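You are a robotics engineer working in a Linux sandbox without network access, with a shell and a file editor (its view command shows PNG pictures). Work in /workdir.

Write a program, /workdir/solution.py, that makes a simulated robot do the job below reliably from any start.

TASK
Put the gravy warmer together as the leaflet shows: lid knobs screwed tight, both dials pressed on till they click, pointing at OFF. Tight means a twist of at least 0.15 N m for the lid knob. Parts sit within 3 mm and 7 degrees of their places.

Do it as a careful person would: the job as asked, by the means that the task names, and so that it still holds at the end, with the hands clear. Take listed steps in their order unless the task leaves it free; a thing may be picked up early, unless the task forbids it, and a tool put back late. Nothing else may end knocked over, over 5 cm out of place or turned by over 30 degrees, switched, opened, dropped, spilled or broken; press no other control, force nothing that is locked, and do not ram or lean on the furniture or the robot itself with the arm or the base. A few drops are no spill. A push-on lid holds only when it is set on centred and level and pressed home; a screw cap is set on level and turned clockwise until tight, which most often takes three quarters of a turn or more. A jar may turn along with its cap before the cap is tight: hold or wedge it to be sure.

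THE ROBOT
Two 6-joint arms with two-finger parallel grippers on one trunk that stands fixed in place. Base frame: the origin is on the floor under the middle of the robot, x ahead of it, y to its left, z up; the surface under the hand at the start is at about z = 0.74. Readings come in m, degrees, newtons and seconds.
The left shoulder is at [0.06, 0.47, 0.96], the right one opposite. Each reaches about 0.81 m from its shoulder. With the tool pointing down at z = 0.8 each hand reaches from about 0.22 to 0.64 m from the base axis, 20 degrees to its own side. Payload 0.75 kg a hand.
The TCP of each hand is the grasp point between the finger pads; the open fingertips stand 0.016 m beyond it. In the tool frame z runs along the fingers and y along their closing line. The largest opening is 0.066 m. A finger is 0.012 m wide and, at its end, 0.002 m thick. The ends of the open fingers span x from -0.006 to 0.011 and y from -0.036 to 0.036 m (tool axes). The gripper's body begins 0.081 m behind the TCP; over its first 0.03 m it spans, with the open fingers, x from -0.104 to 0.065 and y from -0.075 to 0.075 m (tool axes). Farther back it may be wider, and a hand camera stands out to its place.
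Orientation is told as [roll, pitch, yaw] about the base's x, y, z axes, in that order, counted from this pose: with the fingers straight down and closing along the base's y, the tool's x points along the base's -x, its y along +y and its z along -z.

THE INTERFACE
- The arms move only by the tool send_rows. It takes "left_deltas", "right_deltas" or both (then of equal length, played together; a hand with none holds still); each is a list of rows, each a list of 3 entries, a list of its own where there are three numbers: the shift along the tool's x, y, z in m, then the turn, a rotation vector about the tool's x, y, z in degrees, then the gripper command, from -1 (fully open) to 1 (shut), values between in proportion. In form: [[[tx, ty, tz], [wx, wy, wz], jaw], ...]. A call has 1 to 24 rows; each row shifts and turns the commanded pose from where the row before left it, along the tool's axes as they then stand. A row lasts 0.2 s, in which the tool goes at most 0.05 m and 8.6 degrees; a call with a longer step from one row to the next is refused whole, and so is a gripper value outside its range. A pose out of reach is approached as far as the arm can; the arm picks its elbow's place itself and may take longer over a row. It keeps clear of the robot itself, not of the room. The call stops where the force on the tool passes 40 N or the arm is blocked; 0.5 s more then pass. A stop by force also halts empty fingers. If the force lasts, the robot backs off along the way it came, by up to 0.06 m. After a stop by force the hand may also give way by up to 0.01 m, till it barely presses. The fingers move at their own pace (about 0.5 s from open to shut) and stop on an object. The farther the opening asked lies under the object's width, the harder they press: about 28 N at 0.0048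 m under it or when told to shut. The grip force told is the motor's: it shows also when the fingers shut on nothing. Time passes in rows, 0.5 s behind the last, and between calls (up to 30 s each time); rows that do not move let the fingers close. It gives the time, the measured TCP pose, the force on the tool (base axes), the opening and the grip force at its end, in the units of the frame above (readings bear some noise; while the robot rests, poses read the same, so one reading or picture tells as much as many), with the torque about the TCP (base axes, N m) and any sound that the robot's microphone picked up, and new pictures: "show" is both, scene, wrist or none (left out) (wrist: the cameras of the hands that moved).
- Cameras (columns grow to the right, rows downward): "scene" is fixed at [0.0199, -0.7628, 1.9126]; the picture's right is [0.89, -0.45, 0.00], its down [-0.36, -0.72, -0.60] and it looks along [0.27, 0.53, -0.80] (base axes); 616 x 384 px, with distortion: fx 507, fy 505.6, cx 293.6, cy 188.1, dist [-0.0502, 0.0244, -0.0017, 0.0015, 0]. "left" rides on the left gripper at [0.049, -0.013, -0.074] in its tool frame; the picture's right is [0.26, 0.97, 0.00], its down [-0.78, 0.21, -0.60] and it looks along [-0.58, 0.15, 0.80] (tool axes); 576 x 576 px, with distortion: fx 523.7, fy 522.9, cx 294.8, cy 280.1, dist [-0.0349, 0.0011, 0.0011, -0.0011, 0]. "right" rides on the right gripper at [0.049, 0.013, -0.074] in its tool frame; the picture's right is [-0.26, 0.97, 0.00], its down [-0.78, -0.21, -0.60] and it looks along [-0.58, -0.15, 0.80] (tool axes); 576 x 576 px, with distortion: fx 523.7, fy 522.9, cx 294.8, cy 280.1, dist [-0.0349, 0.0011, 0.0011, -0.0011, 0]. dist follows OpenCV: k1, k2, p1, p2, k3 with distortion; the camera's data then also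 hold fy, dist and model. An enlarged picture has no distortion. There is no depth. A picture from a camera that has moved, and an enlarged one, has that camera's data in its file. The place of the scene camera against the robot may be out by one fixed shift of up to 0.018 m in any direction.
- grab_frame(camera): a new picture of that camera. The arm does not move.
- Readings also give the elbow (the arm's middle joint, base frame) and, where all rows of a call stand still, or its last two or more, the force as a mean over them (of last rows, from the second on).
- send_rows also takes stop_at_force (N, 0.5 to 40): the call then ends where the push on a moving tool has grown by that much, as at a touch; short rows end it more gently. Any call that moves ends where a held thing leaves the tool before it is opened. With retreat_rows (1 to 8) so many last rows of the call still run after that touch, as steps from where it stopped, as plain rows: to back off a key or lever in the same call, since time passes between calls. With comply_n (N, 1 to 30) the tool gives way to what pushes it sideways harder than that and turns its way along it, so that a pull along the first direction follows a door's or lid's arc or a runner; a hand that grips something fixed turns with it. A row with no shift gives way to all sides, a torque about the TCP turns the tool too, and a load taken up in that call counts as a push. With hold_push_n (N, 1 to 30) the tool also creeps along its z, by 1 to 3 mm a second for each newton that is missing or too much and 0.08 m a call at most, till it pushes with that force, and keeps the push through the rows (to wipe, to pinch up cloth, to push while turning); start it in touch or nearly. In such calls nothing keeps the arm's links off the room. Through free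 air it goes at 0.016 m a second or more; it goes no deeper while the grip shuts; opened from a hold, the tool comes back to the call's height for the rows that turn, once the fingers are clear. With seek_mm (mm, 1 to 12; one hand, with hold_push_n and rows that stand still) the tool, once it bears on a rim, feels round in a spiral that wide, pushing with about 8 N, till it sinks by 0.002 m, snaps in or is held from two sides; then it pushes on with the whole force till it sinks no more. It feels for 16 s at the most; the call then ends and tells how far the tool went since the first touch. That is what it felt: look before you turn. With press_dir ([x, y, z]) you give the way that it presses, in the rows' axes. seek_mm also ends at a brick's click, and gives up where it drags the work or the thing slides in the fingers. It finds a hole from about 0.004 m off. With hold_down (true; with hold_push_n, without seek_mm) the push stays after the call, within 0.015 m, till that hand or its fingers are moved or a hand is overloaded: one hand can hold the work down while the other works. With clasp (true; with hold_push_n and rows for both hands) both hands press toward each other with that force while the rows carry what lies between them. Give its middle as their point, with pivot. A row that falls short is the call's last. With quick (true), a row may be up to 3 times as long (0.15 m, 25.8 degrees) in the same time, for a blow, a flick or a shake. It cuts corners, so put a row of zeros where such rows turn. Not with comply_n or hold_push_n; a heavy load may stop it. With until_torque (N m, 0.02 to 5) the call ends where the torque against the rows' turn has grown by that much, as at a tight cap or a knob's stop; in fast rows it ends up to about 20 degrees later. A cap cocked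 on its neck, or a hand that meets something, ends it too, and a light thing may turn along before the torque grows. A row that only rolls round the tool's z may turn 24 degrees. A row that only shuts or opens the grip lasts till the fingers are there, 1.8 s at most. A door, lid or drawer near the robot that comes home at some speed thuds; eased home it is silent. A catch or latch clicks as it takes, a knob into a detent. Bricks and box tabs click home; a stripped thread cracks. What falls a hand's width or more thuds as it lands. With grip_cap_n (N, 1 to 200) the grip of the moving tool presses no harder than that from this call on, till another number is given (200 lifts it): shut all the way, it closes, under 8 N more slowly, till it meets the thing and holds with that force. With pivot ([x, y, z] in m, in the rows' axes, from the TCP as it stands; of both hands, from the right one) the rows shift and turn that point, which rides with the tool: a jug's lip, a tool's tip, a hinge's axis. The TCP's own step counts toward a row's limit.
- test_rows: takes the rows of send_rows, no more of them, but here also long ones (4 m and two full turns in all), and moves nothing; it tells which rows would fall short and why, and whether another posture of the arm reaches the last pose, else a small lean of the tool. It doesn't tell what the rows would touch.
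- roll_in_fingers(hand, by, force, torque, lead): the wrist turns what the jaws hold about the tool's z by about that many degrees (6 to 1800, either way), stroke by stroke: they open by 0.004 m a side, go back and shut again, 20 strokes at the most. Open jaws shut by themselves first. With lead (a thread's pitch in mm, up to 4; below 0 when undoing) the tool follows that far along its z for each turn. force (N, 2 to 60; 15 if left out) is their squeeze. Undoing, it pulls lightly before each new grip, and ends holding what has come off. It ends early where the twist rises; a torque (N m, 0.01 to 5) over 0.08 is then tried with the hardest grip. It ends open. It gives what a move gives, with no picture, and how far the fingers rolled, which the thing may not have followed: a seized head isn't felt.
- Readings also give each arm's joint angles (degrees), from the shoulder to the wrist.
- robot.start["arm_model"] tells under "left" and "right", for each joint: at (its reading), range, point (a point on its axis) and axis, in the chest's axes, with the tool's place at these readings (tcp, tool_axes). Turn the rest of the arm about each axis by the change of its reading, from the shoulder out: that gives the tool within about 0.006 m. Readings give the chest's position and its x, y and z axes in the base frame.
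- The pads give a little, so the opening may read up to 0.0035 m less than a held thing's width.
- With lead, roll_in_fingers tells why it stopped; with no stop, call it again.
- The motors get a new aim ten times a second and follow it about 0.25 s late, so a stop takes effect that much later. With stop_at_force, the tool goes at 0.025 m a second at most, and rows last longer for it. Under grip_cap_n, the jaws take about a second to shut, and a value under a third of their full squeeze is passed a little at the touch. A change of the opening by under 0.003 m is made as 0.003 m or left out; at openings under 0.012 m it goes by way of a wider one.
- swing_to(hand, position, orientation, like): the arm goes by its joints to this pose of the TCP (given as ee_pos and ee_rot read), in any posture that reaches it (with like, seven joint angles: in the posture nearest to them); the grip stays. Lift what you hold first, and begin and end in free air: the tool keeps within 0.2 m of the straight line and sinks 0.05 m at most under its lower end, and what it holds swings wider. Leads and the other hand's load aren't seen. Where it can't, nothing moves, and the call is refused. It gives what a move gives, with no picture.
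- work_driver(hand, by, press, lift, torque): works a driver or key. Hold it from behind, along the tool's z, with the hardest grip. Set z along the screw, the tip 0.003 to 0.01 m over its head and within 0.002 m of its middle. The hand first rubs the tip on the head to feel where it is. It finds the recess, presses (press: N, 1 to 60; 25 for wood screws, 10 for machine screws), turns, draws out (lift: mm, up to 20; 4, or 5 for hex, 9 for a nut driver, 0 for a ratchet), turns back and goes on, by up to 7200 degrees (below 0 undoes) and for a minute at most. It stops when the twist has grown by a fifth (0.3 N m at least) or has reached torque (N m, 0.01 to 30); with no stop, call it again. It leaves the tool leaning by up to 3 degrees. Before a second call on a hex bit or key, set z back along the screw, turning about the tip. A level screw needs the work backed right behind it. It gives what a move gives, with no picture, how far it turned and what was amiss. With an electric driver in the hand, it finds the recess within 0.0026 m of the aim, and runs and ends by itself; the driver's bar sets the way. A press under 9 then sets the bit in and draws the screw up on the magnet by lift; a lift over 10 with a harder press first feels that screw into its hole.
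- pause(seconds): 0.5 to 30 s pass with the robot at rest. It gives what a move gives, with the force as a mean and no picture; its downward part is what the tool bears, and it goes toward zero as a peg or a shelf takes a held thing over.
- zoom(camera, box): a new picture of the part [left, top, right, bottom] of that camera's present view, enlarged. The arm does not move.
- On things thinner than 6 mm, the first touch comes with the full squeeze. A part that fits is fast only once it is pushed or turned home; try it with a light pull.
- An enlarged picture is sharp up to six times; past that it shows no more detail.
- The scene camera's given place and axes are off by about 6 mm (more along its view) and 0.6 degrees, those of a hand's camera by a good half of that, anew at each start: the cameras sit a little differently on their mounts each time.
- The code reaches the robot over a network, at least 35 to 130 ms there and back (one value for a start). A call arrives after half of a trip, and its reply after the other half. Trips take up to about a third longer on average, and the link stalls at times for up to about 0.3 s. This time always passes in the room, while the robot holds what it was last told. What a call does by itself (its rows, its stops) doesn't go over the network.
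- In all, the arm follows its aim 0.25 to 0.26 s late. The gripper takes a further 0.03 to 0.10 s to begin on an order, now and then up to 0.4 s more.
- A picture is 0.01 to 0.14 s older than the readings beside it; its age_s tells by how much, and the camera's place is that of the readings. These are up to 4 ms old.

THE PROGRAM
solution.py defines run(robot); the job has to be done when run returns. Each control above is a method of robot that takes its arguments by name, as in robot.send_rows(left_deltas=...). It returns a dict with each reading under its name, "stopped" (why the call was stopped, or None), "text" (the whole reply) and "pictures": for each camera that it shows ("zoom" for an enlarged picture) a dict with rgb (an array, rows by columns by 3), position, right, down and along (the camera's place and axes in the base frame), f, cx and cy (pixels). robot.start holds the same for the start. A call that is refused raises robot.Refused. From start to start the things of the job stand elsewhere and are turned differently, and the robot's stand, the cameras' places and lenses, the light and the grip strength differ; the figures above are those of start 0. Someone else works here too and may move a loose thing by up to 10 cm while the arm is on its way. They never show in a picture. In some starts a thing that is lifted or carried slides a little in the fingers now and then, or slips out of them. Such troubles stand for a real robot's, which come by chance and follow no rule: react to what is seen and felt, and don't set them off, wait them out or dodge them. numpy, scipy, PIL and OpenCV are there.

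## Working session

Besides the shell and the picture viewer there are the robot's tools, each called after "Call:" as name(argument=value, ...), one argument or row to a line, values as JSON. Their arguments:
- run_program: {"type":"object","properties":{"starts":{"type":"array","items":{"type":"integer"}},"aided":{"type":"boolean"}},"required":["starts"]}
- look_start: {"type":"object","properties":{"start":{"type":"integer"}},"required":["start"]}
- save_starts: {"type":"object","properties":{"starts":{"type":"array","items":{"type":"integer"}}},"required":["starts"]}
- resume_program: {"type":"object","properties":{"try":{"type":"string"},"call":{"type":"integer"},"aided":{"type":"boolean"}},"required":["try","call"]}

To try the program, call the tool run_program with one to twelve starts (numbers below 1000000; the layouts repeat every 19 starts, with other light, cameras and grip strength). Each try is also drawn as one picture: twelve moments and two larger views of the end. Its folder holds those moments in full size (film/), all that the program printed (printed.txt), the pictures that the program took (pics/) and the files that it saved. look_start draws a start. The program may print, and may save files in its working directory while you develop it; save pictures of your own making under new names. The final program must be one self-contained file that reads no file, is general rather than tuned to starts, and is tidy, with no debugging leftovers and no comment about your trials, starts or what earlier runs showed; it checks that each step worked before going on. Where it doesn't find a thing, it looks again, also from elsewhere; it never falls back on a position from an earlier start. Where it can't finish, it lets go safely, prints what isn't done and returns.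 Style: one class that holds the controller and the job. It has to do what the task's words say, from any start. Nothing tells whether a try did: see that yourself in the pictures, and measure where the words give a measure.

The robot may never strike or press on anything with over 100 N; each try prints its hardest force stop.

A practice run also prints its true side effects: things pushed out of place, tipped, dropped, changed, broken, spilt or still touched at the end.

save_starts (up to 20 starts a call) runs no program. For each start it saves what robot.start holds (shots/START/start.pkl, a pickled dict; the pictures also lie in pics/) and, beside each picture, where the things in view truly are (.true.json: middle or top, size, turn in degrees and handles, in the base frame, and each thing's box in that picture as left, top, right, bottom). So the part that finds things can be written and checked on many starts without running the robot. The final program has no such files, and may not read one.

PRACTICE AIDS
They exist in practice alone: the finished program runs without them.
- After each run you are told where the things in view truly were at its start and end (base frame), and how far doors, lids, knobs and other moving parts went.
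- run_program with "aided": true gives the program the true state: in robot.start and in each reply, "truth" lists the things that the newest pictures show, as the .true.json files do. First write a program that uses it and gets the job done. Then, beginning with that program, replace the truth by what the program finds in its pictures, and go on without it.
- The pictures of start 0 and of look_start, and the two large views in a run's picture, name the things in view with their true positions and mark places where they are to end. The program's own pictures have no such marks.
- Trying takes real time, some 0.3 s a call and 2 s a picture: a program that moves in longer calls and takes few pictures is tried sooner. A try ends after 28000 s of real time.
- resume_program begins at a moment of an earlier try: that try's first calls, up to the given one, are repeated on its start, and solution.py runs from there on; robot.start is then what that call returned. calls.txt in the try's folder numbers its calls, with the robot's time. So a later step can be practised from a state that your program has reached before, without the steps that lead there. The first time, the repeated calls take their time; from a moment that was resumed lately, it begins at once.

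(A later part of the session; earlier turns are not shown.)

Call:
run_program(
  starts=[57,59,60,61,63,64,65,66,67,70,74,75],
  aided=true,
)

```text
start 57: the program ran to its end; ended at 90 s after 85 calls; force stops 0; side effects: none; picture: runs/015_start57/film.png
truly, at the start (base frame, m): gravy warmer middle [0.463, -0.012, 0.786], turned -16.0 degrees; red crock middle [0.565, 0.296, 0.79], turned -94.0 degrees; crock lid middle [0.352, 0.32, 0.772], turned -120.0 degrees; cream crock middle [0.555, -0.247, 0.79], turned -90.0 degrees; crock lid middle [0.402, -0.247, 0.772], turned -90.0 degrees; knob collar middle [0.62, -0.341, 0.757], turned -37.0 degrees; lid knob middle [0.497, 0.416, 0.765], turned -94.0 degrees; heat dial middle [0.385, 0.473, 0.749], turned 70.0 degrees; lid knob middle [0.509, -0.374, 0.765], turned -54.0 degrees; heat dial middle [0.42, -0.44, 0.749], turned -100.0 degrees; right crock board middle [0.48, -0.285, 0.746], turned -90.0 degrees; left crock board middle [0.492, 0.339, 0.746], turned -94.0 degrees
truly, at the end (base frame, m): gravy warmer middle [0.463, -0.012, 0.786], turned -16.0 degrees; red crock middle [0.565, 0.296, 0.79], turned -94.0 degrees; crock lid middle [0.352, 0.32, 0.772], turned -120.0 degrees; cream crock middle [0.555, -0.247, 0.79], turned -90.0 degrees; crock lid middle [0.402, -0.247, 0.772], turned -90.0 degrees; knob collar middle [0.62, -0.341, 0.757], turned -37.0 degrees; lid knob middle [0.497, 0.416, 0.765], turned -94.0 degrees; heat dial middle [0.385, 0.473, 0.749], turned 70.0 degrees; lid knob middle [0.509, -0.374, 0.765], turned -54.0 degrees; heat dial middle [0.42, -0.44, 0.749], turned -100.0 degrees; blue napkin middle [0.496, -0.59, 0.759], its own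 corners [[0.532, -0.485, 0.741], [0.586, -0.597, 0.741], [0.407, -0.671, 0.742], [0.48, -0.6, 0.784]], 24% lying open; left crock board middle [0.492, 0.339, 0.746], turned -94.0 degrees; right crock board middle [0.48, -0.285, 0.746], turned -90.0 degrees

start 59: the program ran to its end; ended at 92 s after 87 calls; force stops 0; side effects: none; picture: runs/015_start59/film.png
truly, at the start (base frame, m): gravy warmer middle [0.524, 0.02, 0.786], turned -172.0 degrees; red crock middle [0.607, 0.287, 0.79], turned -95.0 degrees; crock lid middle [0.409, 0.315, 0.772], turned 159.0 degrees; knob collar middle [0.594, 0.417, 0.757], turned -23.0 degrees; cream crock middle [0.699, -0.342, 0.787], turned 98.0 degrees; crock lid middle [0.446, -0.301, 0.772], turned 174.0 degrees; knob collar middle [0.595, -0.248, 0.757], turned 30.0 degrees; lid knob middle [0.542, 0.409, 0.765], turned -95.0 degrees; heat dial middle [0.448, 0.458, 0.756], turned 135.0 degrees; lid knob middle [0.571, -0.387, 0.765], turned -15.0 degrees; heat dial middle [0.478, -0.444, 0.755], turned -78.0 degrees; right crock board middle [0.523, -0.32, 0.746], turned -87.0 degrees
truly, at the end (base frame, m): gravy warmer middle [0.479, 0.087, 0.786], turned -172.0 degrees; red crock middle [0.607, 0.287, 0.79], turned -95.0 degrees; crock lid middle [0.409, 0.315, 0.772], turned 159.0 degrees; knob collar middle [0.594, 0.417, 0.757], turned -23.0 degrees; cream crock middle [0.699, -0.342, 0.787], turned 98.0 degrees; crock lid middle [0.446, -0.301, 0.772], turned 174.0 degrees; knob collar middle [0.595, -0.248, 0.757], turned 30.0 degrees; lid knob middle [0.542, 0.409, 0.765], turned -95.0 degrees; heat dial middle [0.448, 0.458, 0.756], turned 135.0 degrees; lid knob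 middle [0.571, -0.387, 0.765], turned -15.0 degrees; heat dial middle [0.478, -0.444, 0.755], turned -78.0 degrees; blue napkin middle [0.546, -0.59, 0.759], its own corners [[0.582, -0.485, 0.741], [0.636, -0.597, 0.741], [0.457, -0.671, 0.742], [0.53, -0.6, 0.784]], 24% lying open; left crock board middle [0.535, 0.331, 0.746], turned -95.0 degrees; right crock board middle [0.523, -0.32, 0.746], turned -87.0 degrees

start 60: the program ran to its end; ended at 91 s after 84 calls; force stops 0; side effects: none; picture: runs/015_start60/film.png
truly, at the start (base frame, m): gravy warmer middle [0.466, 0.044, 0.786], turned 155.0 degrees; red crock middle [0.546, 0.289, 0.79], turned -92.0 degrees; crock lid middle [0.317, 0.305, 0.772], turned -142.0 degrees; cream crock middle [0.567, -0.187, 0.79], turned 93.0 degrees; crock lid middle [0.402, -0.247, 0.772], turned -90.0 degrees; knob collar middle [0.345, -0.344, 0.757], turned -145.0 degrees; lid knob middle [0.476, 0.407, 0.765], turned -92.0 degrees; heat dial middle [0.415, 0.438, 0.761], turned -150.0 degrees; lid knob middle [0.513, -0.448, 0.753], turned 133.0 degrees; heat dial middle [0.372, -0.422, 0.749], turned -43.0 degrees; right crock board middle [0.48, -0.285, 0.746], turned -90.0 degrees; left crock board middle [0.473, 0.33, 0.746], turned -92.0 degrees
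truly, at the end (base frame, m): gravy warmer middle [0.466, 0.044, 0.786], turned 155.0 degrees; red crock middle [0.546, 0.289, 0.79], turned -92.0 degrees; crock lid middle [0.317, 0.305, 0.772], turned -142.0 degrees; cream crock middle [0.567, -0.187, 0.79], turned 93.0 degrees; crock lid middle [0.402, -0.247, 0.772], turned -90.0 degrees; knob collar middle [0.345, -0.344, 0.757], turned -145.0 degrees; lid knob middle [0.476, 0.407, 0.765], turned -92.0 degrees; heat dial middle [0.415, 0.438, 0.761], turned -150.0 degrees; lid knob middle [0.513, -0.448, 0.753], turned 133.0 degrees; heat dial middle [0.372, -0.422, 0.749], turned -43.0 degrees; blue napkin middle [0.496, -0.59, 0.759], its own corners [[0.532, -0.485, 0.741], [0.586, -0.597, 0.741], [0.407, -0.671, 0.742], [0.48, -0.6, 0.784]], 24% lying open; left crock board middle [0.473, 0.33, 0.746], turned -92.0 degrees; right crock board middle [0.48, -0.285, 0.746], turned -90.0 degrees

start 61: the program ran to its end; ended at 91 s after 87 calls; force stops 0; side effects: none; picture: runs/015_start61/film.png
truly, at the start (base frame, m): gravy warmer middle [0.409, 0.07, 0.786], turned -113.0 degrees; red crock middle [0.505, 0.337, 0.79], turned -90.0 degrees; crock lid middle [0.352, 0.337, 0.772], turned -90.0 degrees; knob collar middle [0.523, 0.455, 0.757], turned -30.0 degrees; cream crock middle [0.505, -0.197, 0.79], turned -90.0 degrees; crock lid middle [0.352, -0.197, 0.772], turned -90.0 degrees; lid knob middle [0.415, 0.467, 0.765], turned -26.0 degrees; heat dial middle [0.291, 0.511, 0.755], turned 11.0 degrees; heat dial middle [0.38, -0.329, 0.761], turned -102.0 degrees; right crock board middle [0.43, -0.235, 0.746], turned -90.0 degrees; left crock board middle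 [0.43, 0.375, 0.746], turned -90.0 degrees
truly, at the end (base frame, m): gravy warmer middle [0.409, 0.07, 0.786], turned -113.0 degrees; red crock middle [0.505, 0.337, 0.79], turned -90.0 degrees; crock lid middle [0.352, 0.337, 0.772], turned -90.0 degrees; knob collar middle [0.523, 0.455, 0.757], turned -30.0 degrees; cream crock middle [0.505, -0.197, 0.79], turned -90.0 degrees; crock lid middle [0.352, -0.197, 0.772], turned -90.0 degrees; lid knob middle [0.415, 0.467, 0.765], turned -26.0 degrees; heat dial middle [0.291, 0.511, 0.755], turned 11.0 degrees; lid knob middle [0.504, -0.391, 0.753], turned -136.0 degrees; heat dial middle [0.38, -0.329, 0.761], turned -102.0 degrees; blue napkin middle [0.446, -0.54, 0.759], its own corners [[0.482, -0.435, 0.741], [0.536, -0.547, 0.741], [0.357, -0.621, 0.742], [0.43, -0.55, 0.784]], 24% lying open; left crock board middle [0.43, 0.375, 0.746], turned -90.0 degrees; right crock board middle [0.43, -0.235, 0.746], turned -90.0 degrees

start 63: the program ran to its end; ended at 85 s after 80 calls; force stops 0; side effects: none; picture: runs/015_start63/film.png
truly, at the start (base frame, m): gravy warmer middle [0.523, -0.066, 0.786], turned 13.0 degrees; red crock middle [0.599, 0.243, 0.79], turned -94.0 degrees; crock lid middle [0.446, 0.175, 0.772], turned 19.0 degrees; cream crock middle [0.605, -0.297, 0.79], turned -90.0 degrees; crock lid middle [0.452, -0.297, 0.772], turned -90.0 degrees; knob collar middle [0.729, -0.356, 0.745], turned -165.0 degrees; lid knob middle [0.558, 0.362, 0.765], turned 173.0 degrees; heat dial middle [0.424, 0.3, 0.761], turned -77.0 degrees; lid knob middle [0.62, -0.477, 0.753], turned -159.0 degrees; heat dial middle [0.426, -0.438, 0.761], turned -52.0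 degrees; left crock board middle [0.526, 0.286, 0.746], turned -94.0 degrees; right crock board middle [0.53, -0.335, 0.746], turned -90.0 degrees
truly, at the end (base frame, m): gravy warmer middle [0.523, -0.066, 0.786], turned 13.0 degrees; red crock middle [0.599, 0.243, 0.79], turned -94.0 degrees; crock lid middle [0.446, 0.175, 0.772], turned 19.0 degrees; cream crock middle [0.605, -0.297, 0.79], turned -90.0 degrees; crock lid middle [0.452, -0.297, 0.772], turned -90.0 degrees; knob collar middle [0.729, -0.356, 0.745], turned -165.0 degrees; lid knob middle [0.558, 0.362, 0.765], turned 173.0 degrees; heat dial middle [0.424, 0.3, 0.761], turned -77.0 degrees; lid knob middle [0.62, -0.477, 0.753], turned -159.0 degrees; heat dial middle [0.426, -0.438, 0.761], turned -52.0 degrees; right crock board middle [0.53, -0.335, 0.746], turned -90.0 degrees; blue napkin middle [0.546, -0.64, 0.759], its own corners [[0.582, -0.535, 0.741], [0.636, -0.647, 0.741], [0.457, -0.721, 0.742], [0.53, -0.65, 0.784]], 24% lying open; left crock board middle [0.526, 0.286, 0.746], turned -94.0 degrees

start 64: the program ran to its end; ended at 84 s after 82 calls; force stops 0; side effects: none; picture: runs/015_start64/film.png
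truly, at the start (base frame, m): gravy warmer middle [0.463, 0.108, 0.786], turned -13.0 degrees; red crock middle [0.555, 0.387, 0.79], turned -90.0 degrees; crock lid middle [0.398, 0.425, 0.772], turned 95.0 degrees; knob collar middle [0.555, 0.503, 0.757], turned -90.0 degrees; cream crock middle [0.62, -0.202, 0.786], turned 170.0 degrees; crock lid middle [0.354, -0.141, 0.772], turned -48.0 degrees; knob collar middle [0.617, -0.311, 0.745], turned -49.0 degrees; lid knob middle [0.504, 0.529, 0.765], turned -35.0 degrees; heat dial middle [0.393, 0.548, 0.755], turned 82.0 degrees; lid knob middle [0.419, -0.259, 0.765], turned -151.0 degrees; heat dial middle [0.307, -0.256, 0.761], turned -112.0 degrees; right crock board middle [0.445, -0.175, 0.746], turned -92.0 degrees; left crock board middle [0.48, 0.425, 0.746], turned -90.0 degrees
truly, at the end (base frame, m): gravy warmer middle [0.463, 0.108, 0.786], turned -13.0 degrees; red crock middle [0.555, 0.387, 0.79], turned -90.0 degrees; crock lid middle [0.398, 0.425, 0.772], turned 95.0 degrees; knob collar middle [0.555, 0.503, 0.757], turned -90.0 degrees; cream crock middle [0.62, -0.202, 0.786], turned 170.0 degrees; crock lid middle [0.354, -0.141, 0.772], turned -48.0 degrees; knob collar middle [0.617, -0.311, 0.745], turned -49.0 degrees; lid knob middle [0.504, 0.529, 0.765], turned -35.0 degrees; heat dial middle [0.393, 0.548, 0.755], turned 82.0 degrees; heat dial middle [0.307, -0.256, 0.761], turned -112.0 degrees; blue napkin middle [0.496, -0.49, 0.759], its own corners [[0.532, -0.385, 0.741], [0.586, -0.497, 0.741], [0.407, -0.571, 0.742], [0.48, -0.5, 0.784]], 24% lying open; left crock board middle [0.48, 0.425, 0.746], turned -90.0 degrees; right crock board middle [0.445,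 -0.175, 0.746], turned -92.0 degrees

start 65: the program ran to its end; ended at 83 s after 80 calls; force stops 0; side effects: none; picture: runs/015_start65/film.png
truly, at the start (base frame, m): gravy warmer middle [0.543, -0.051, 0.786], turned -89.0 degrees; red crock middle [0.546, 0.238, 0.79], turned -82.0 degrees; crock lid middle [0.335, 0.192, 0.772], turned -56.0 degrees; knob collar middle [0.53, 0.353, 0.757], turned -82.0 degrees; cream crock middle [0.555, -0.297, 0.79], turned -90.0 degrees; crock lid middle [0.402, -0.297, 0.772], turned -90.0 degrees; knob collar middle [0.416, -0.516, 0.745], turned 107.0 degrees; lid knob middle [0.456, 0.343, 0.765], turned -82.0 degrees; heat dial middle [0.282, 0.353, 0.755], turned -92.0 degrees; lid knob middle [0.522, -0.503, 0.753], turned -128.0 degrees; heat dial middle [0.467, -0.425, 0.761], turned -76.0 degrees; right crock board middle [0.48, -0.335, 0.746], turned -90.0 degrees; left crock board middle [0.466, 0.266, 0.746], turned -82.0 degrees
truly, at the end (base frame, m): gravy warmer middle [0.543, -0.051, 0.786], turned -89.0 degrees; red crock middle [0.546, 0.238, 0.79], turned -82.0 degrees; crock lid middle [0.335, 0.192, 0.772], turned -56.0 degrees; knob collar middle [0.53, 0.353, 0.757], turned -82.0 degrees; cream crock middle [0.555, -0.297, 0.79], turned -90.0 degrees; crock lid middle [0.402, -0.297, 0.772], turned -90.0 degrees; knob collar middle [0.416, -0.516, 0.745], turned 107.0 degrees; lid knob middle [0.456, 0.343, 0.765], turned -82.0 degrees; heat dial middle [0.282, 0.353, 0.755], turned -92.0 degrees; lid knob middle [0.522, -0.503, 0.753], turned -128.0 degrees; heat dial middle [0.467, -0.425, 0.761], turned -76.0 degrees; right crock board middle [0.48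, -0.335, 0.746], turned -90.0 degrees; blue napkin middle [0.496, -0.64, 0.759], its own corners [[0.532, -0.534, 0.741], [0.586, -0.647, 0.741], [0.408, -0.721, 0.742], [0.48, -0.65, 0.784]], 24% lying open; left crock board middle [0.466, 0.266, 0.746], turned -82.0 degrees

start 66: the program ran to its end; ended at 94 s after 79 calls; force stops 0; side effects: none; picture: runs/015_start66/film.png
truly, at the start (base frame, m): gravy warmer middle [0.446, 0.126, 0.786], turned 169.0 degrees; red crock middle [0.535, 0.357, 0.79], turned -165.0 degrees; crock lid middle [0.345, 0.367, 0.772], turned -138.0 degrees; knob collar middle [0.542, 0.522, 0.757], turned -82.0 degrees; cream crock middle [0.554, -0.145, 0.79], turned -97.0 degrees; crock lid middle [0.376, -0.139, 0.772], turned 7.0 degrees; knob collar middle [0.371, -0.333, 0.745], turned -15.0 degrees; lid knob middle [0.498, 0.515, 0.765], turned 2.0 degrees; heat dial middle [0.396, 0.481, 0.761], turned -52.0 degrees; lid knob middle [0.551, -0.306, 0.753], turned -154.0 degrees; heat dial middle [0.386, -0.241, 0.761], turned -27.0 degrees; right crock board middle [0.475, -0.173, 0.746], turned -97.0 degrees; left crock board middle [0.478, 0.435, 0.746], turned -82.0 degrees
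truly, at the end (base frame, m): gravy warmer middle [0.446, 0.126, 0.786], turned 169.0 degrees; red crock middle [0.535, 0.357, 0.79], turned -165.0 degrees; crock lid middle [0.345, 0.367, 0.772], turned -138.0 degrees; knob collar middle [0.542, 0.522, 0.757], turned -82.0 degrees; cream crock middle [0.554, -0.145, 0.79], turned -97.0 degrees; crock lid middle [0.376, -0.139, 0.772], turned 7.0 degrees; knob collar middle [0.371, -0.333, 0.745], turned -15.0 degrees; lid knob middle [0.498, 0.515, 0.765], turned 2.0 degrees; heat dial middle [0.396, 0.481, 0.761], turned -52.0 degrees; lid knob middle [0.551, -0.306, 0.753], turned -154.0 degrees; heat dial middle [0.386, -0.241, 0.761], turned -27.0 degrees; blue napkin middle [0.496, -0.49, 0.759], its own corners [[0.532, -0.385, 0.741], [0.586, -0.497, 0.741], [0.407, -0.571, 0.742], [0.48, -0.5, 0.784]], 24% lying open; left crock board middle [0.478, 0.435, 0.746], turned -82.0 degrees

start 67: the program ran to its end; ended at 92 s after 84 calls; force stops 0; side effects: none; picture: runs/015_start67/film.png
truly, at the start (base frame, m): gravy warmer middle [0.426, -0.04, 0.786], turned -94.0 degrees; red crock middle [0.593, 0.256, 0.788], turned 88.0 degrees; crock lid middle [0.365, 0.233, 0.772], turned 100.0 degrees; knob collar middle [0.524, 0.372, 0.757], turned 106.0 degrees; cream crock middle [0.491, -0.302, 0.79], turned -92.0 degrees; crock lid middle [0.307, -0.3, 0.772], turned 158.0 degrees; knob collar middle [0.571, -0.169, 0.745], turned -84.0 degrees; lid knob middle [0.43, 0.353, 0.765], turned -90.0 degrees; heat dial middle [0.256, 0.401, 0.755], turned 146.0 degrees; lid knob middle [0.454, -0.409, 0.765], turned -44.0 degrees; heat dial middle [0.409, -0.496, 0.749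], turned 114.0 degrees; left crock board middle [0.43, 0.275, 0.746], turned -90.0 degrees; right crock board middle [0.414, -0.337, 0.746], turned -92.0 degrees
truly, at the end (base frame, m): gravy warmer middle [0.426, -0.04, 0.786], turned -94.0 degrees; red crock middle [0.593, 0.256, 0.788], turned 88.0 degrees; crock lid middle [0.365, 0.233, 0.772], turned 100.0 degrees; knob collar middle [0.524, 0.372, 0.757], turned 106.0 degrees; cream crock middle [0.491, -0.302, 0.79], turned -92.0 degrees; crock lid middle [0.307, -0.3, 0.772], turned 158.0 degrees; knob collar middle [0.571, -0.169, 0.745], turned -84.0 degrees; lid knob middle [0.43, 0.353, 0.765], turned -90.0 degrees; heat dial middle [0.256, 0.401, 0.755], turned 146.0 degrees; lid knob middle [0.454, -0.409, 0.765], turned -44.0 degrees; heat dial middle [0.409, -0.496, 0.749], turned 114.0 degrees; right crock board middle [0.414, -0.337, 0.746], turned -92.0 degrees; blue napkin middle [0.446, -0.64, 0.759], its own corners [[0.482, -0.534, 0.741], [0.536, -0.647, 0.741], [0.358, -0.721, 0.742], [0.43, -0.65, 0.784]], 24% lying open; left crock board middle [0.43, 0.275, 0.746], turned -90.0 degrees

start 70: the program ran to its end; ended at 88 s after 84 calls; force stops 0; side effects: none; picture: runs/015_start70/film.png
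truly, at the start (base frame, m): gravy warmer middle [0.443, 0.02, 0.786], turned -89.0 degrees; red crock middle [0.596, 0.308, 0.788], turned -176.0 degrees; crock lid middle [0.352, 0.287, 0.772], turned -90.0 degrees; knob collar middle [0.496, 0.417, 0.757], turned 127.0 degrees; cream crock middle [0.593, -0.303, 0.786], turned 6.0 degrees; crock lid middle [0.336, -0.241, 0.772], turned -88.0 degrees; knob collar middle [0.31, -0.451, 0.745], turned -16.0 degrees; lid knob middle [0.425, 0.422, 0.765], turned 88.0 degrees; heat dial middle [0.303, 0.417, 0.761], turned 12.0 degrees; lid knob middle [0.436, -0.398, 0.757], turned 2.0 degrees; heat dial middle [0.247, -0.345, 0.755], turned -79.0 degrees; left crock board middle [0.43, 0.325, 0.746], turned -90.0 degrees; right crock board middle [0.416, -0.276, 0.746], turned -88.0 degrees; warmer leaflet middle [0.74, -0.008, 0.873], turned -89.0 degrees
truly, at the end (base frame, m): gravy warmer middle [0.443, 0.02, 0.786], turned -89.0 degrees; red crock middle [0.596, 0.308, 0.788], turned -176.0 degrees; crock lid middle [0.352, 0.287, 0.772], turned -90.0 degrees; cream crock middle [0.593, -0.303, 0.786], turned 6.0 degrees; crock lid middle [0.336, -0.241, 0.772], turned -88.0 degrees; knob collar middle [0.31, -0.451, 0.745], turned -16.0 degrees; lid knob middle [0.425, 0.422, 0.765], turned 88.0 degrees; heat dial middle [0.303, 0.417, 0.761], turned 12.0 degrees; lid knob middle [0.436, -0.398, 0.757], turned 2.0 degrees; heat dial middle [0.247, -0.345, 0.755], turned -79.0 degrees; blue napkin middle [0.446, -0.59, 0.759], its own corners [[0.482, -0.484, 0.741], [0.536, -0.597, 0.741], [0.358, -0.671, 0.742], [0.43, -0.6, 0.784]], 24% lying open; left crock board middle [0.43, 0.325, 0.746],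 turned -90.0 degrees; right crock board middle [0.416, -0.276, 0.746], turned -88.0 degrees

start 74: the program ran to its end; ended at 82 s after 86 calls; force stops 0; side effects: none; picture: runs/015_start74/film.png
truly, at the start (base frame, m): gravy warmer middle [0.53, -0.003, 0.786], turned -93.0 degrees; red crock middle [0.559, 0.296, 0.79], turned -97.0 degrees; crock lid middle [0.407, 0.315, 0.772], turned -97.0 degrees; knob collar middle [0.573, 0.411, 0.757], turned -97.0 degrees; cream crock middle [0.555, -0.247, 0.79], turned -90.0 degrees; crock lid middle [0.334, -0.267, 0.772], turned 57.0 degrees; knob collar middle [0.72, -0.293, 0.745], turned 48.0 degrees; lid knob middle [0.499, 0.42, 0.765], turned -97.0 degrees; heat dial middle [0.451, 0.448, 0.761], turned 179.0 degrees; lid knob middle [0.429, -0.433, 0.753], turned -24.0 degrees; heat dial middle [0.336, -0.404, 0.756], turned -148.0 degrees; right crock board middle [0.48, -0.285, 0.746], turned -90.0 degrees
truly, at the end (base frame, m): gravy warmer middle [0.53, -0.003, 0.786], turned -93.0 degrees; red crock middle [0.559, 0.296, 0.79], turned -97.0 degrees; crock lid middle [0.407, 0.315, 0.772], turned -97.0 degrees; knob collar middle [0.573, 0.411, 0.757], turned -97.0 degrees; cream crock middle [0.555, -0.247, 0.79], turned -90.0 degrees; crock lid middle [0.334, -0.267, 0.772], turned 57.0 degrees; knob collar middle [0.72, -0.293, 0.745], turned 48.0 degrees; lid knob middle [0.499, 0.42, 0.765], turned -97.0 degrees; heat dial middle [0.451, 0.448, 0.761], turned 179.0 degrees; lid knob middle [0.429, -0.433, 0.753], turned -24.0 degrees; heat dial middle [0.336, -0.404, 0.756], turned -148.0 degrees; blue napkin middle [0.496, -0.59, 0.759], its own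 corners [[0.532, -0.484, 0.741], [0.586, -0.597, 0.741], [0.408, -0.671, 0.742], [0.48, -0.6, 0.784]], 24% lying open; left crock board middle [0.489, 0.343, 0.746], turned -97.0 degrees; right crock board middle [0.48, -0.285, 0.746], turned -90.0 degrees

start 75: the program ran to its end; ended at 90 s after 85 calls; force stops 0; side effects: none; picture: runs/015_start75/film.png
truly, at the start (base frame, m): gravy warmer middle [0.483, 0.015, 0.786], turned -172.0 degrees; red crock middle [0.563, 0.25, 0.79], turned 82.0 degrees; crock lid middle [0.39, 0.25, 0.772], turned -91.0 degrees; cream crock middle [0.559, -0.291, 0.79], turned -91.0 degrees; crock lid middle [0.406, -0.29, 0.772], turned -91.0 degrees; knob collar middle [0.547, -0.495, 0.745], turned 164.0 degrees; lid knob middle [0.465, 0.356, 0.765], turned 117.0 degrees; heat dial middle [0.309, 0.371, 0.755], turned 47.0 degrees; lid knob middle [0.479, -0.494, 0.753], turned 109.0 degrees; heat dial middle [0.353, -0.479, 0.749], turned 48.0 degrees; left crock board middle [0.469, 0.286, 0.746], turned -91.0 degrees; right crock board middle [0.484, -0.328, 0.746], turned -91.0 degrees
truly, at the end (base frame, m): gravy warmer middle [0.483, 0.015, 0.786], turned -172.0 degrees; red crock middle [0.563, 0.25, 0.79], turned 82.0 degrees; crock lid middle [0.39, 0.25, 0.772], turned -91.0 degrees; cream crock middle [0.559, -0.291, 0.79], turned -91.0 degrees; crock lid middle [0.406, -0.29, 0.772], turned -91.0 degrees; knob collar middle [0.547, -0.495, 0.745], turned 164.0 degrees; lid knob middle [0.465, 0.356, 0.765], turned 117.0 degrees; lid knob middle [0.479, -0.494, 0.753], turned 109.0 degrees; heat dial middle [0.353, -0.479, 0.749], turned 48.0 degrees; right crock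 board middle [0.484, -0.328, 0.746], turned -91.0 degrees; blue napkin middle [0.496, -0.64, 0.759], its own corners [[0.532, -0.535, 0.741], [0.586, -0.647, 0.741], [0.407, -0.721, 0.742], [0.48, -0.65, 0.784]], 24% lying open; left crock board middle [0.469, 0.286, 0.746], turned -91.0 degrees
```

```bash
cd /workdir && ls -la . src dev runs | head -150
```

```text
.:
total 92
drwxr-xr-x 10 agent agent  4096 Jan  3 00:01 .
drwxr-xr-x 22 root  root   4096 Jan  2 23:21 ..
drwxr-xr-x  2 agent agent  4096 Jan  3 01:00 __pycache__
drwxr-xr-x  2 agent agent  4096 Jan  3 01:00 dev
drwxr-xr-x  2 agent agent  4096 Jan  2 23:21 pics
drwxr-xr-x 34 agent agent  4096 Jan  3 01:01 runs
drwxr-xr-x 31 agent agent  4096 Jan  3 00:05 shots
-rw-r--r--  1 agent agent 48250 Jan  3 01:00 solution.py
drwxr-xr-x  2 agent agent  4096 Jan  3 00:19 src
drwxr-xr-x  3 agent agent  4096 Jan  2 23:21 start0
drwxr-xr-x  2 agent agent  4096 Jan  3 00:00 v

dev:
total 844
drwxr-xr-x  2 agent agent   4096 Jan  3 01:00 .
drwxr-xr-x 10 agent agent   4096 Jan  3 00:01 ..
-rw-r--r--  1 agent agent    961 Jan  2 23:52 a1.py
-rw-r--r--  1 agent agent   2989 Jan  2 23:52 a2.py
-rw-r--r--  1 agent agent    741 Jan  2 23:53 a3.py
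-rw-r--r--  1 agent agent   2583 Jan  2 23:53 a4.py
-rw-r--r--  1 agent agent   1168 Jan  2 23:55 a5.py
-rw-r--r--  1 agent agent   3186 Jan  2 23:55 a6.py
-rw-r--r--  1 agent agent    953 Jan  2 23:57 a7.py
-rw-r--r--  1 agent agent   1009 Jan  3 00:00 a8.py
-rw-r--r--  1 agent agent    326 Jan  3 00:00 a9.py
-rwxr-xr-x  1 agent agent    235 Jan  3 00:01 build.sh
-rw-r--r--  1 agent agent   2438 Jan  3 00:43 dbg.py
-rw-r--r--  1 agent agent   1070 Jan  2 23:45 k1.py
-rw-r--r--  1 agent agent    963 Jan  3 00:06 lay.py
-rw-r--r--  1 agent agent    632 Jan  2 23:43 mont.py
-rw-r--r--  1 agent agent   1627 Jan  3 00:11 off.py
-rw-r--r--  1 agent agent    940 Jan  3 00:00 plot.py
-rw-r--r--  1 agent agent 649623 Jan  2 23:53 poses.pkl
-rw-r--r--  1 agent agent    706 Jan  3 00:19 show.py
-rw-r--r--  1 agent agent  36600 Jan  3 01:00 sol.py
-rw-r--r--  1 agent agent    949 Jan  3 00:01 t1.py
-rw-r--r--  1 agent agent   1536 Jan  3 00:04 t2.py
-rw-r--r--  1 agent agent    279 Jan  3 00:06 t3.py
-rw-r--r--  1 agent agent    804 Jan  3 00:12 t4.py
-rw-r--r--  1 agent agent   2979 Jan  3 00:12 t5.py
-rw-r--r--  1 agent agent   2180 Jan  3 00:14 t6.py
-rw-r--r--  1 agent agent    603 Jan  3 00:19 t7.py
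-rw-r--r--  1 agent agent   1040 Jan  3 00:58 t8.py
-rw-r--r--  1 agent agent   1450 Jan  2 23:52 v_base.py
-rw-r--r--  1 agent agent   1131 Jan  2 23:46 x1.py
-rw-r--r--  1 agent agent   1444 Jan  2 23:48 x2.py
-rw-r--r--  1 agent agent    961 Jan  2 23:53 x3.py
-rw-r--r--  1 agent agent    994 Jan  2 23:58 x4.py
-rw-r--r--  1 agent agent   4191 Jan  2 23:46 x_base.py
-rw-r--r--  1 agent agent   1652 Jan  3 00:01 y1.py
-rw-r--r--  1 agent agent   2133 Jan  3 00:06 y2.py
-rw-r--r--  1 agent agent   2945 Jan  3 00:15 y3.py
-rw-r--r--  1 agent agent   1015 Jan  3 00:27 y4.py
-rw-r--r--  1 agent agent   1278 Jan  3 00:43 y5.py
-rw-r--r--  1 agent agent   1937 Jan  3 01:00 y6.py
-rw-r--r--  1 agent agent   9713 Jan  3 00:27 ycal.py

runs:
total 136
drwxr-xr-x 34 agent agent 4096 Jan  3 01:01 .
drwxr-xr-x 10 agent agent 4096 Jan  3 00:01 ..
drwxr-xr-x  4 agent agent 4096 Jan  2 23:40 002_start4
drwxr-xr-x  4 agent agent 4096 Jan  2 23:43 003_start4
drwxr-xr-x  4 agent agent 4096 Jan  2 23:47 004_start4
drwxr-xr-x  4 agent agent 4096 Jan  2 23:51 005_start12
drwxr-xr-x  4 agent agent 4096 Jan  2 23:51 005_start4
drwxr-xr-x  4 agent agent 4096 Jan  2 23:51 005_start9
drwxr-xr-x  4 agent agent 4096 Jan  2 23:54 006_start11
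drwxr-xr-x  4 agent agent 4096 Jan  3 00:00 007_start1
drwxr-xr-x  4 agent agent 4096 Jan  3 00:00 007_start5
drwxr-xr-x  4 agent agent 4096 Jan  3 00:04 008_start1
drwxr-xr-x  4 agent agent 4096 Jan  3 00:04 008_start13
drwxr-xr-x  4 agent agent 4096 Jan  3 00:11 010_start11
drwxr-xr-x  4 agent agent 4096 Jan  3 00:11 010_start16
drwxr-xr-x  4 agent agent 4096 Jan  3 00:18 011_start1
drwxr-xr-x  4 agent agent 4096 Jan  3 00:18 011_start11
drwxr-xr-x  4 agent agent 4096 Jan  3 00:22 012_start30
drwxr-xr-x  4 agent agent 4096 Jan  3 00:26 012_start5
drwxr-xr-x  4 agent agent 4096 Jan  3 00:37 013_start30
drwxr-xr-x  4 agent agent 4096 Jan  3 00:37 013_start5
drwxr-xr-x  4 agent agent 4096 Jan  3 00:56 014_start5
drwxr-xr-x  4 agent agent 4096 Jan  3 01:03 015_start57
drwxr-xr-x  4 agent agent 4096 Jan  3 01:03 015_start59
drwxr-xr-x  4 agent agent 4096 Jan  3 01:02 015_start60
drwxr-xr-x  4 agent agent 4096 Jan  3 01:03 015_start61
drwxr-xr-x  4 agent agent 4096 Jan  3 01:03 015_start63
drwxr-xr-x  4 agent agent 4096 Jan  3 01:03 015_start64
drwxr-xr-x  4 agent agent 4096 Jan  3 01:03 015_start65
drwxr-xr-x  4 agent agent 4096 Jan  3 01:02 015_start66
drwxr-xr-x  4 agent agent 4096 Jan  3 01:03 015_start67
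drwxr-xr-x  4 agent agent 4096 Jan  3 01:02 015_start70
drwxr-xr-x  4 agent agent 4096 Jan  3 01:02 015_start74
drwxr-xr-x  4 agent agent 4096 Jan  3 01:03 015_start75

src:
total 52
drwxr-xr-x  2 agent agent  4096 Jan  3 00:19 .
drwxr-xr-x 10 agent agent  4096 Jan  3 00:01 ..
-rw-r--r--  1 agent agent  5846 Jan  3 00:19 a_geometry.py
-rw-r--r--  1 agent agent 11075 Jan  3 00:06 b_vision.py
-rw-r--r--  1 agent agent  4196 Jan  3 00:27 c_things.py
-rw-r--r--  1 agent agent 13045 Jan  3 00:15 d_motion.py
```

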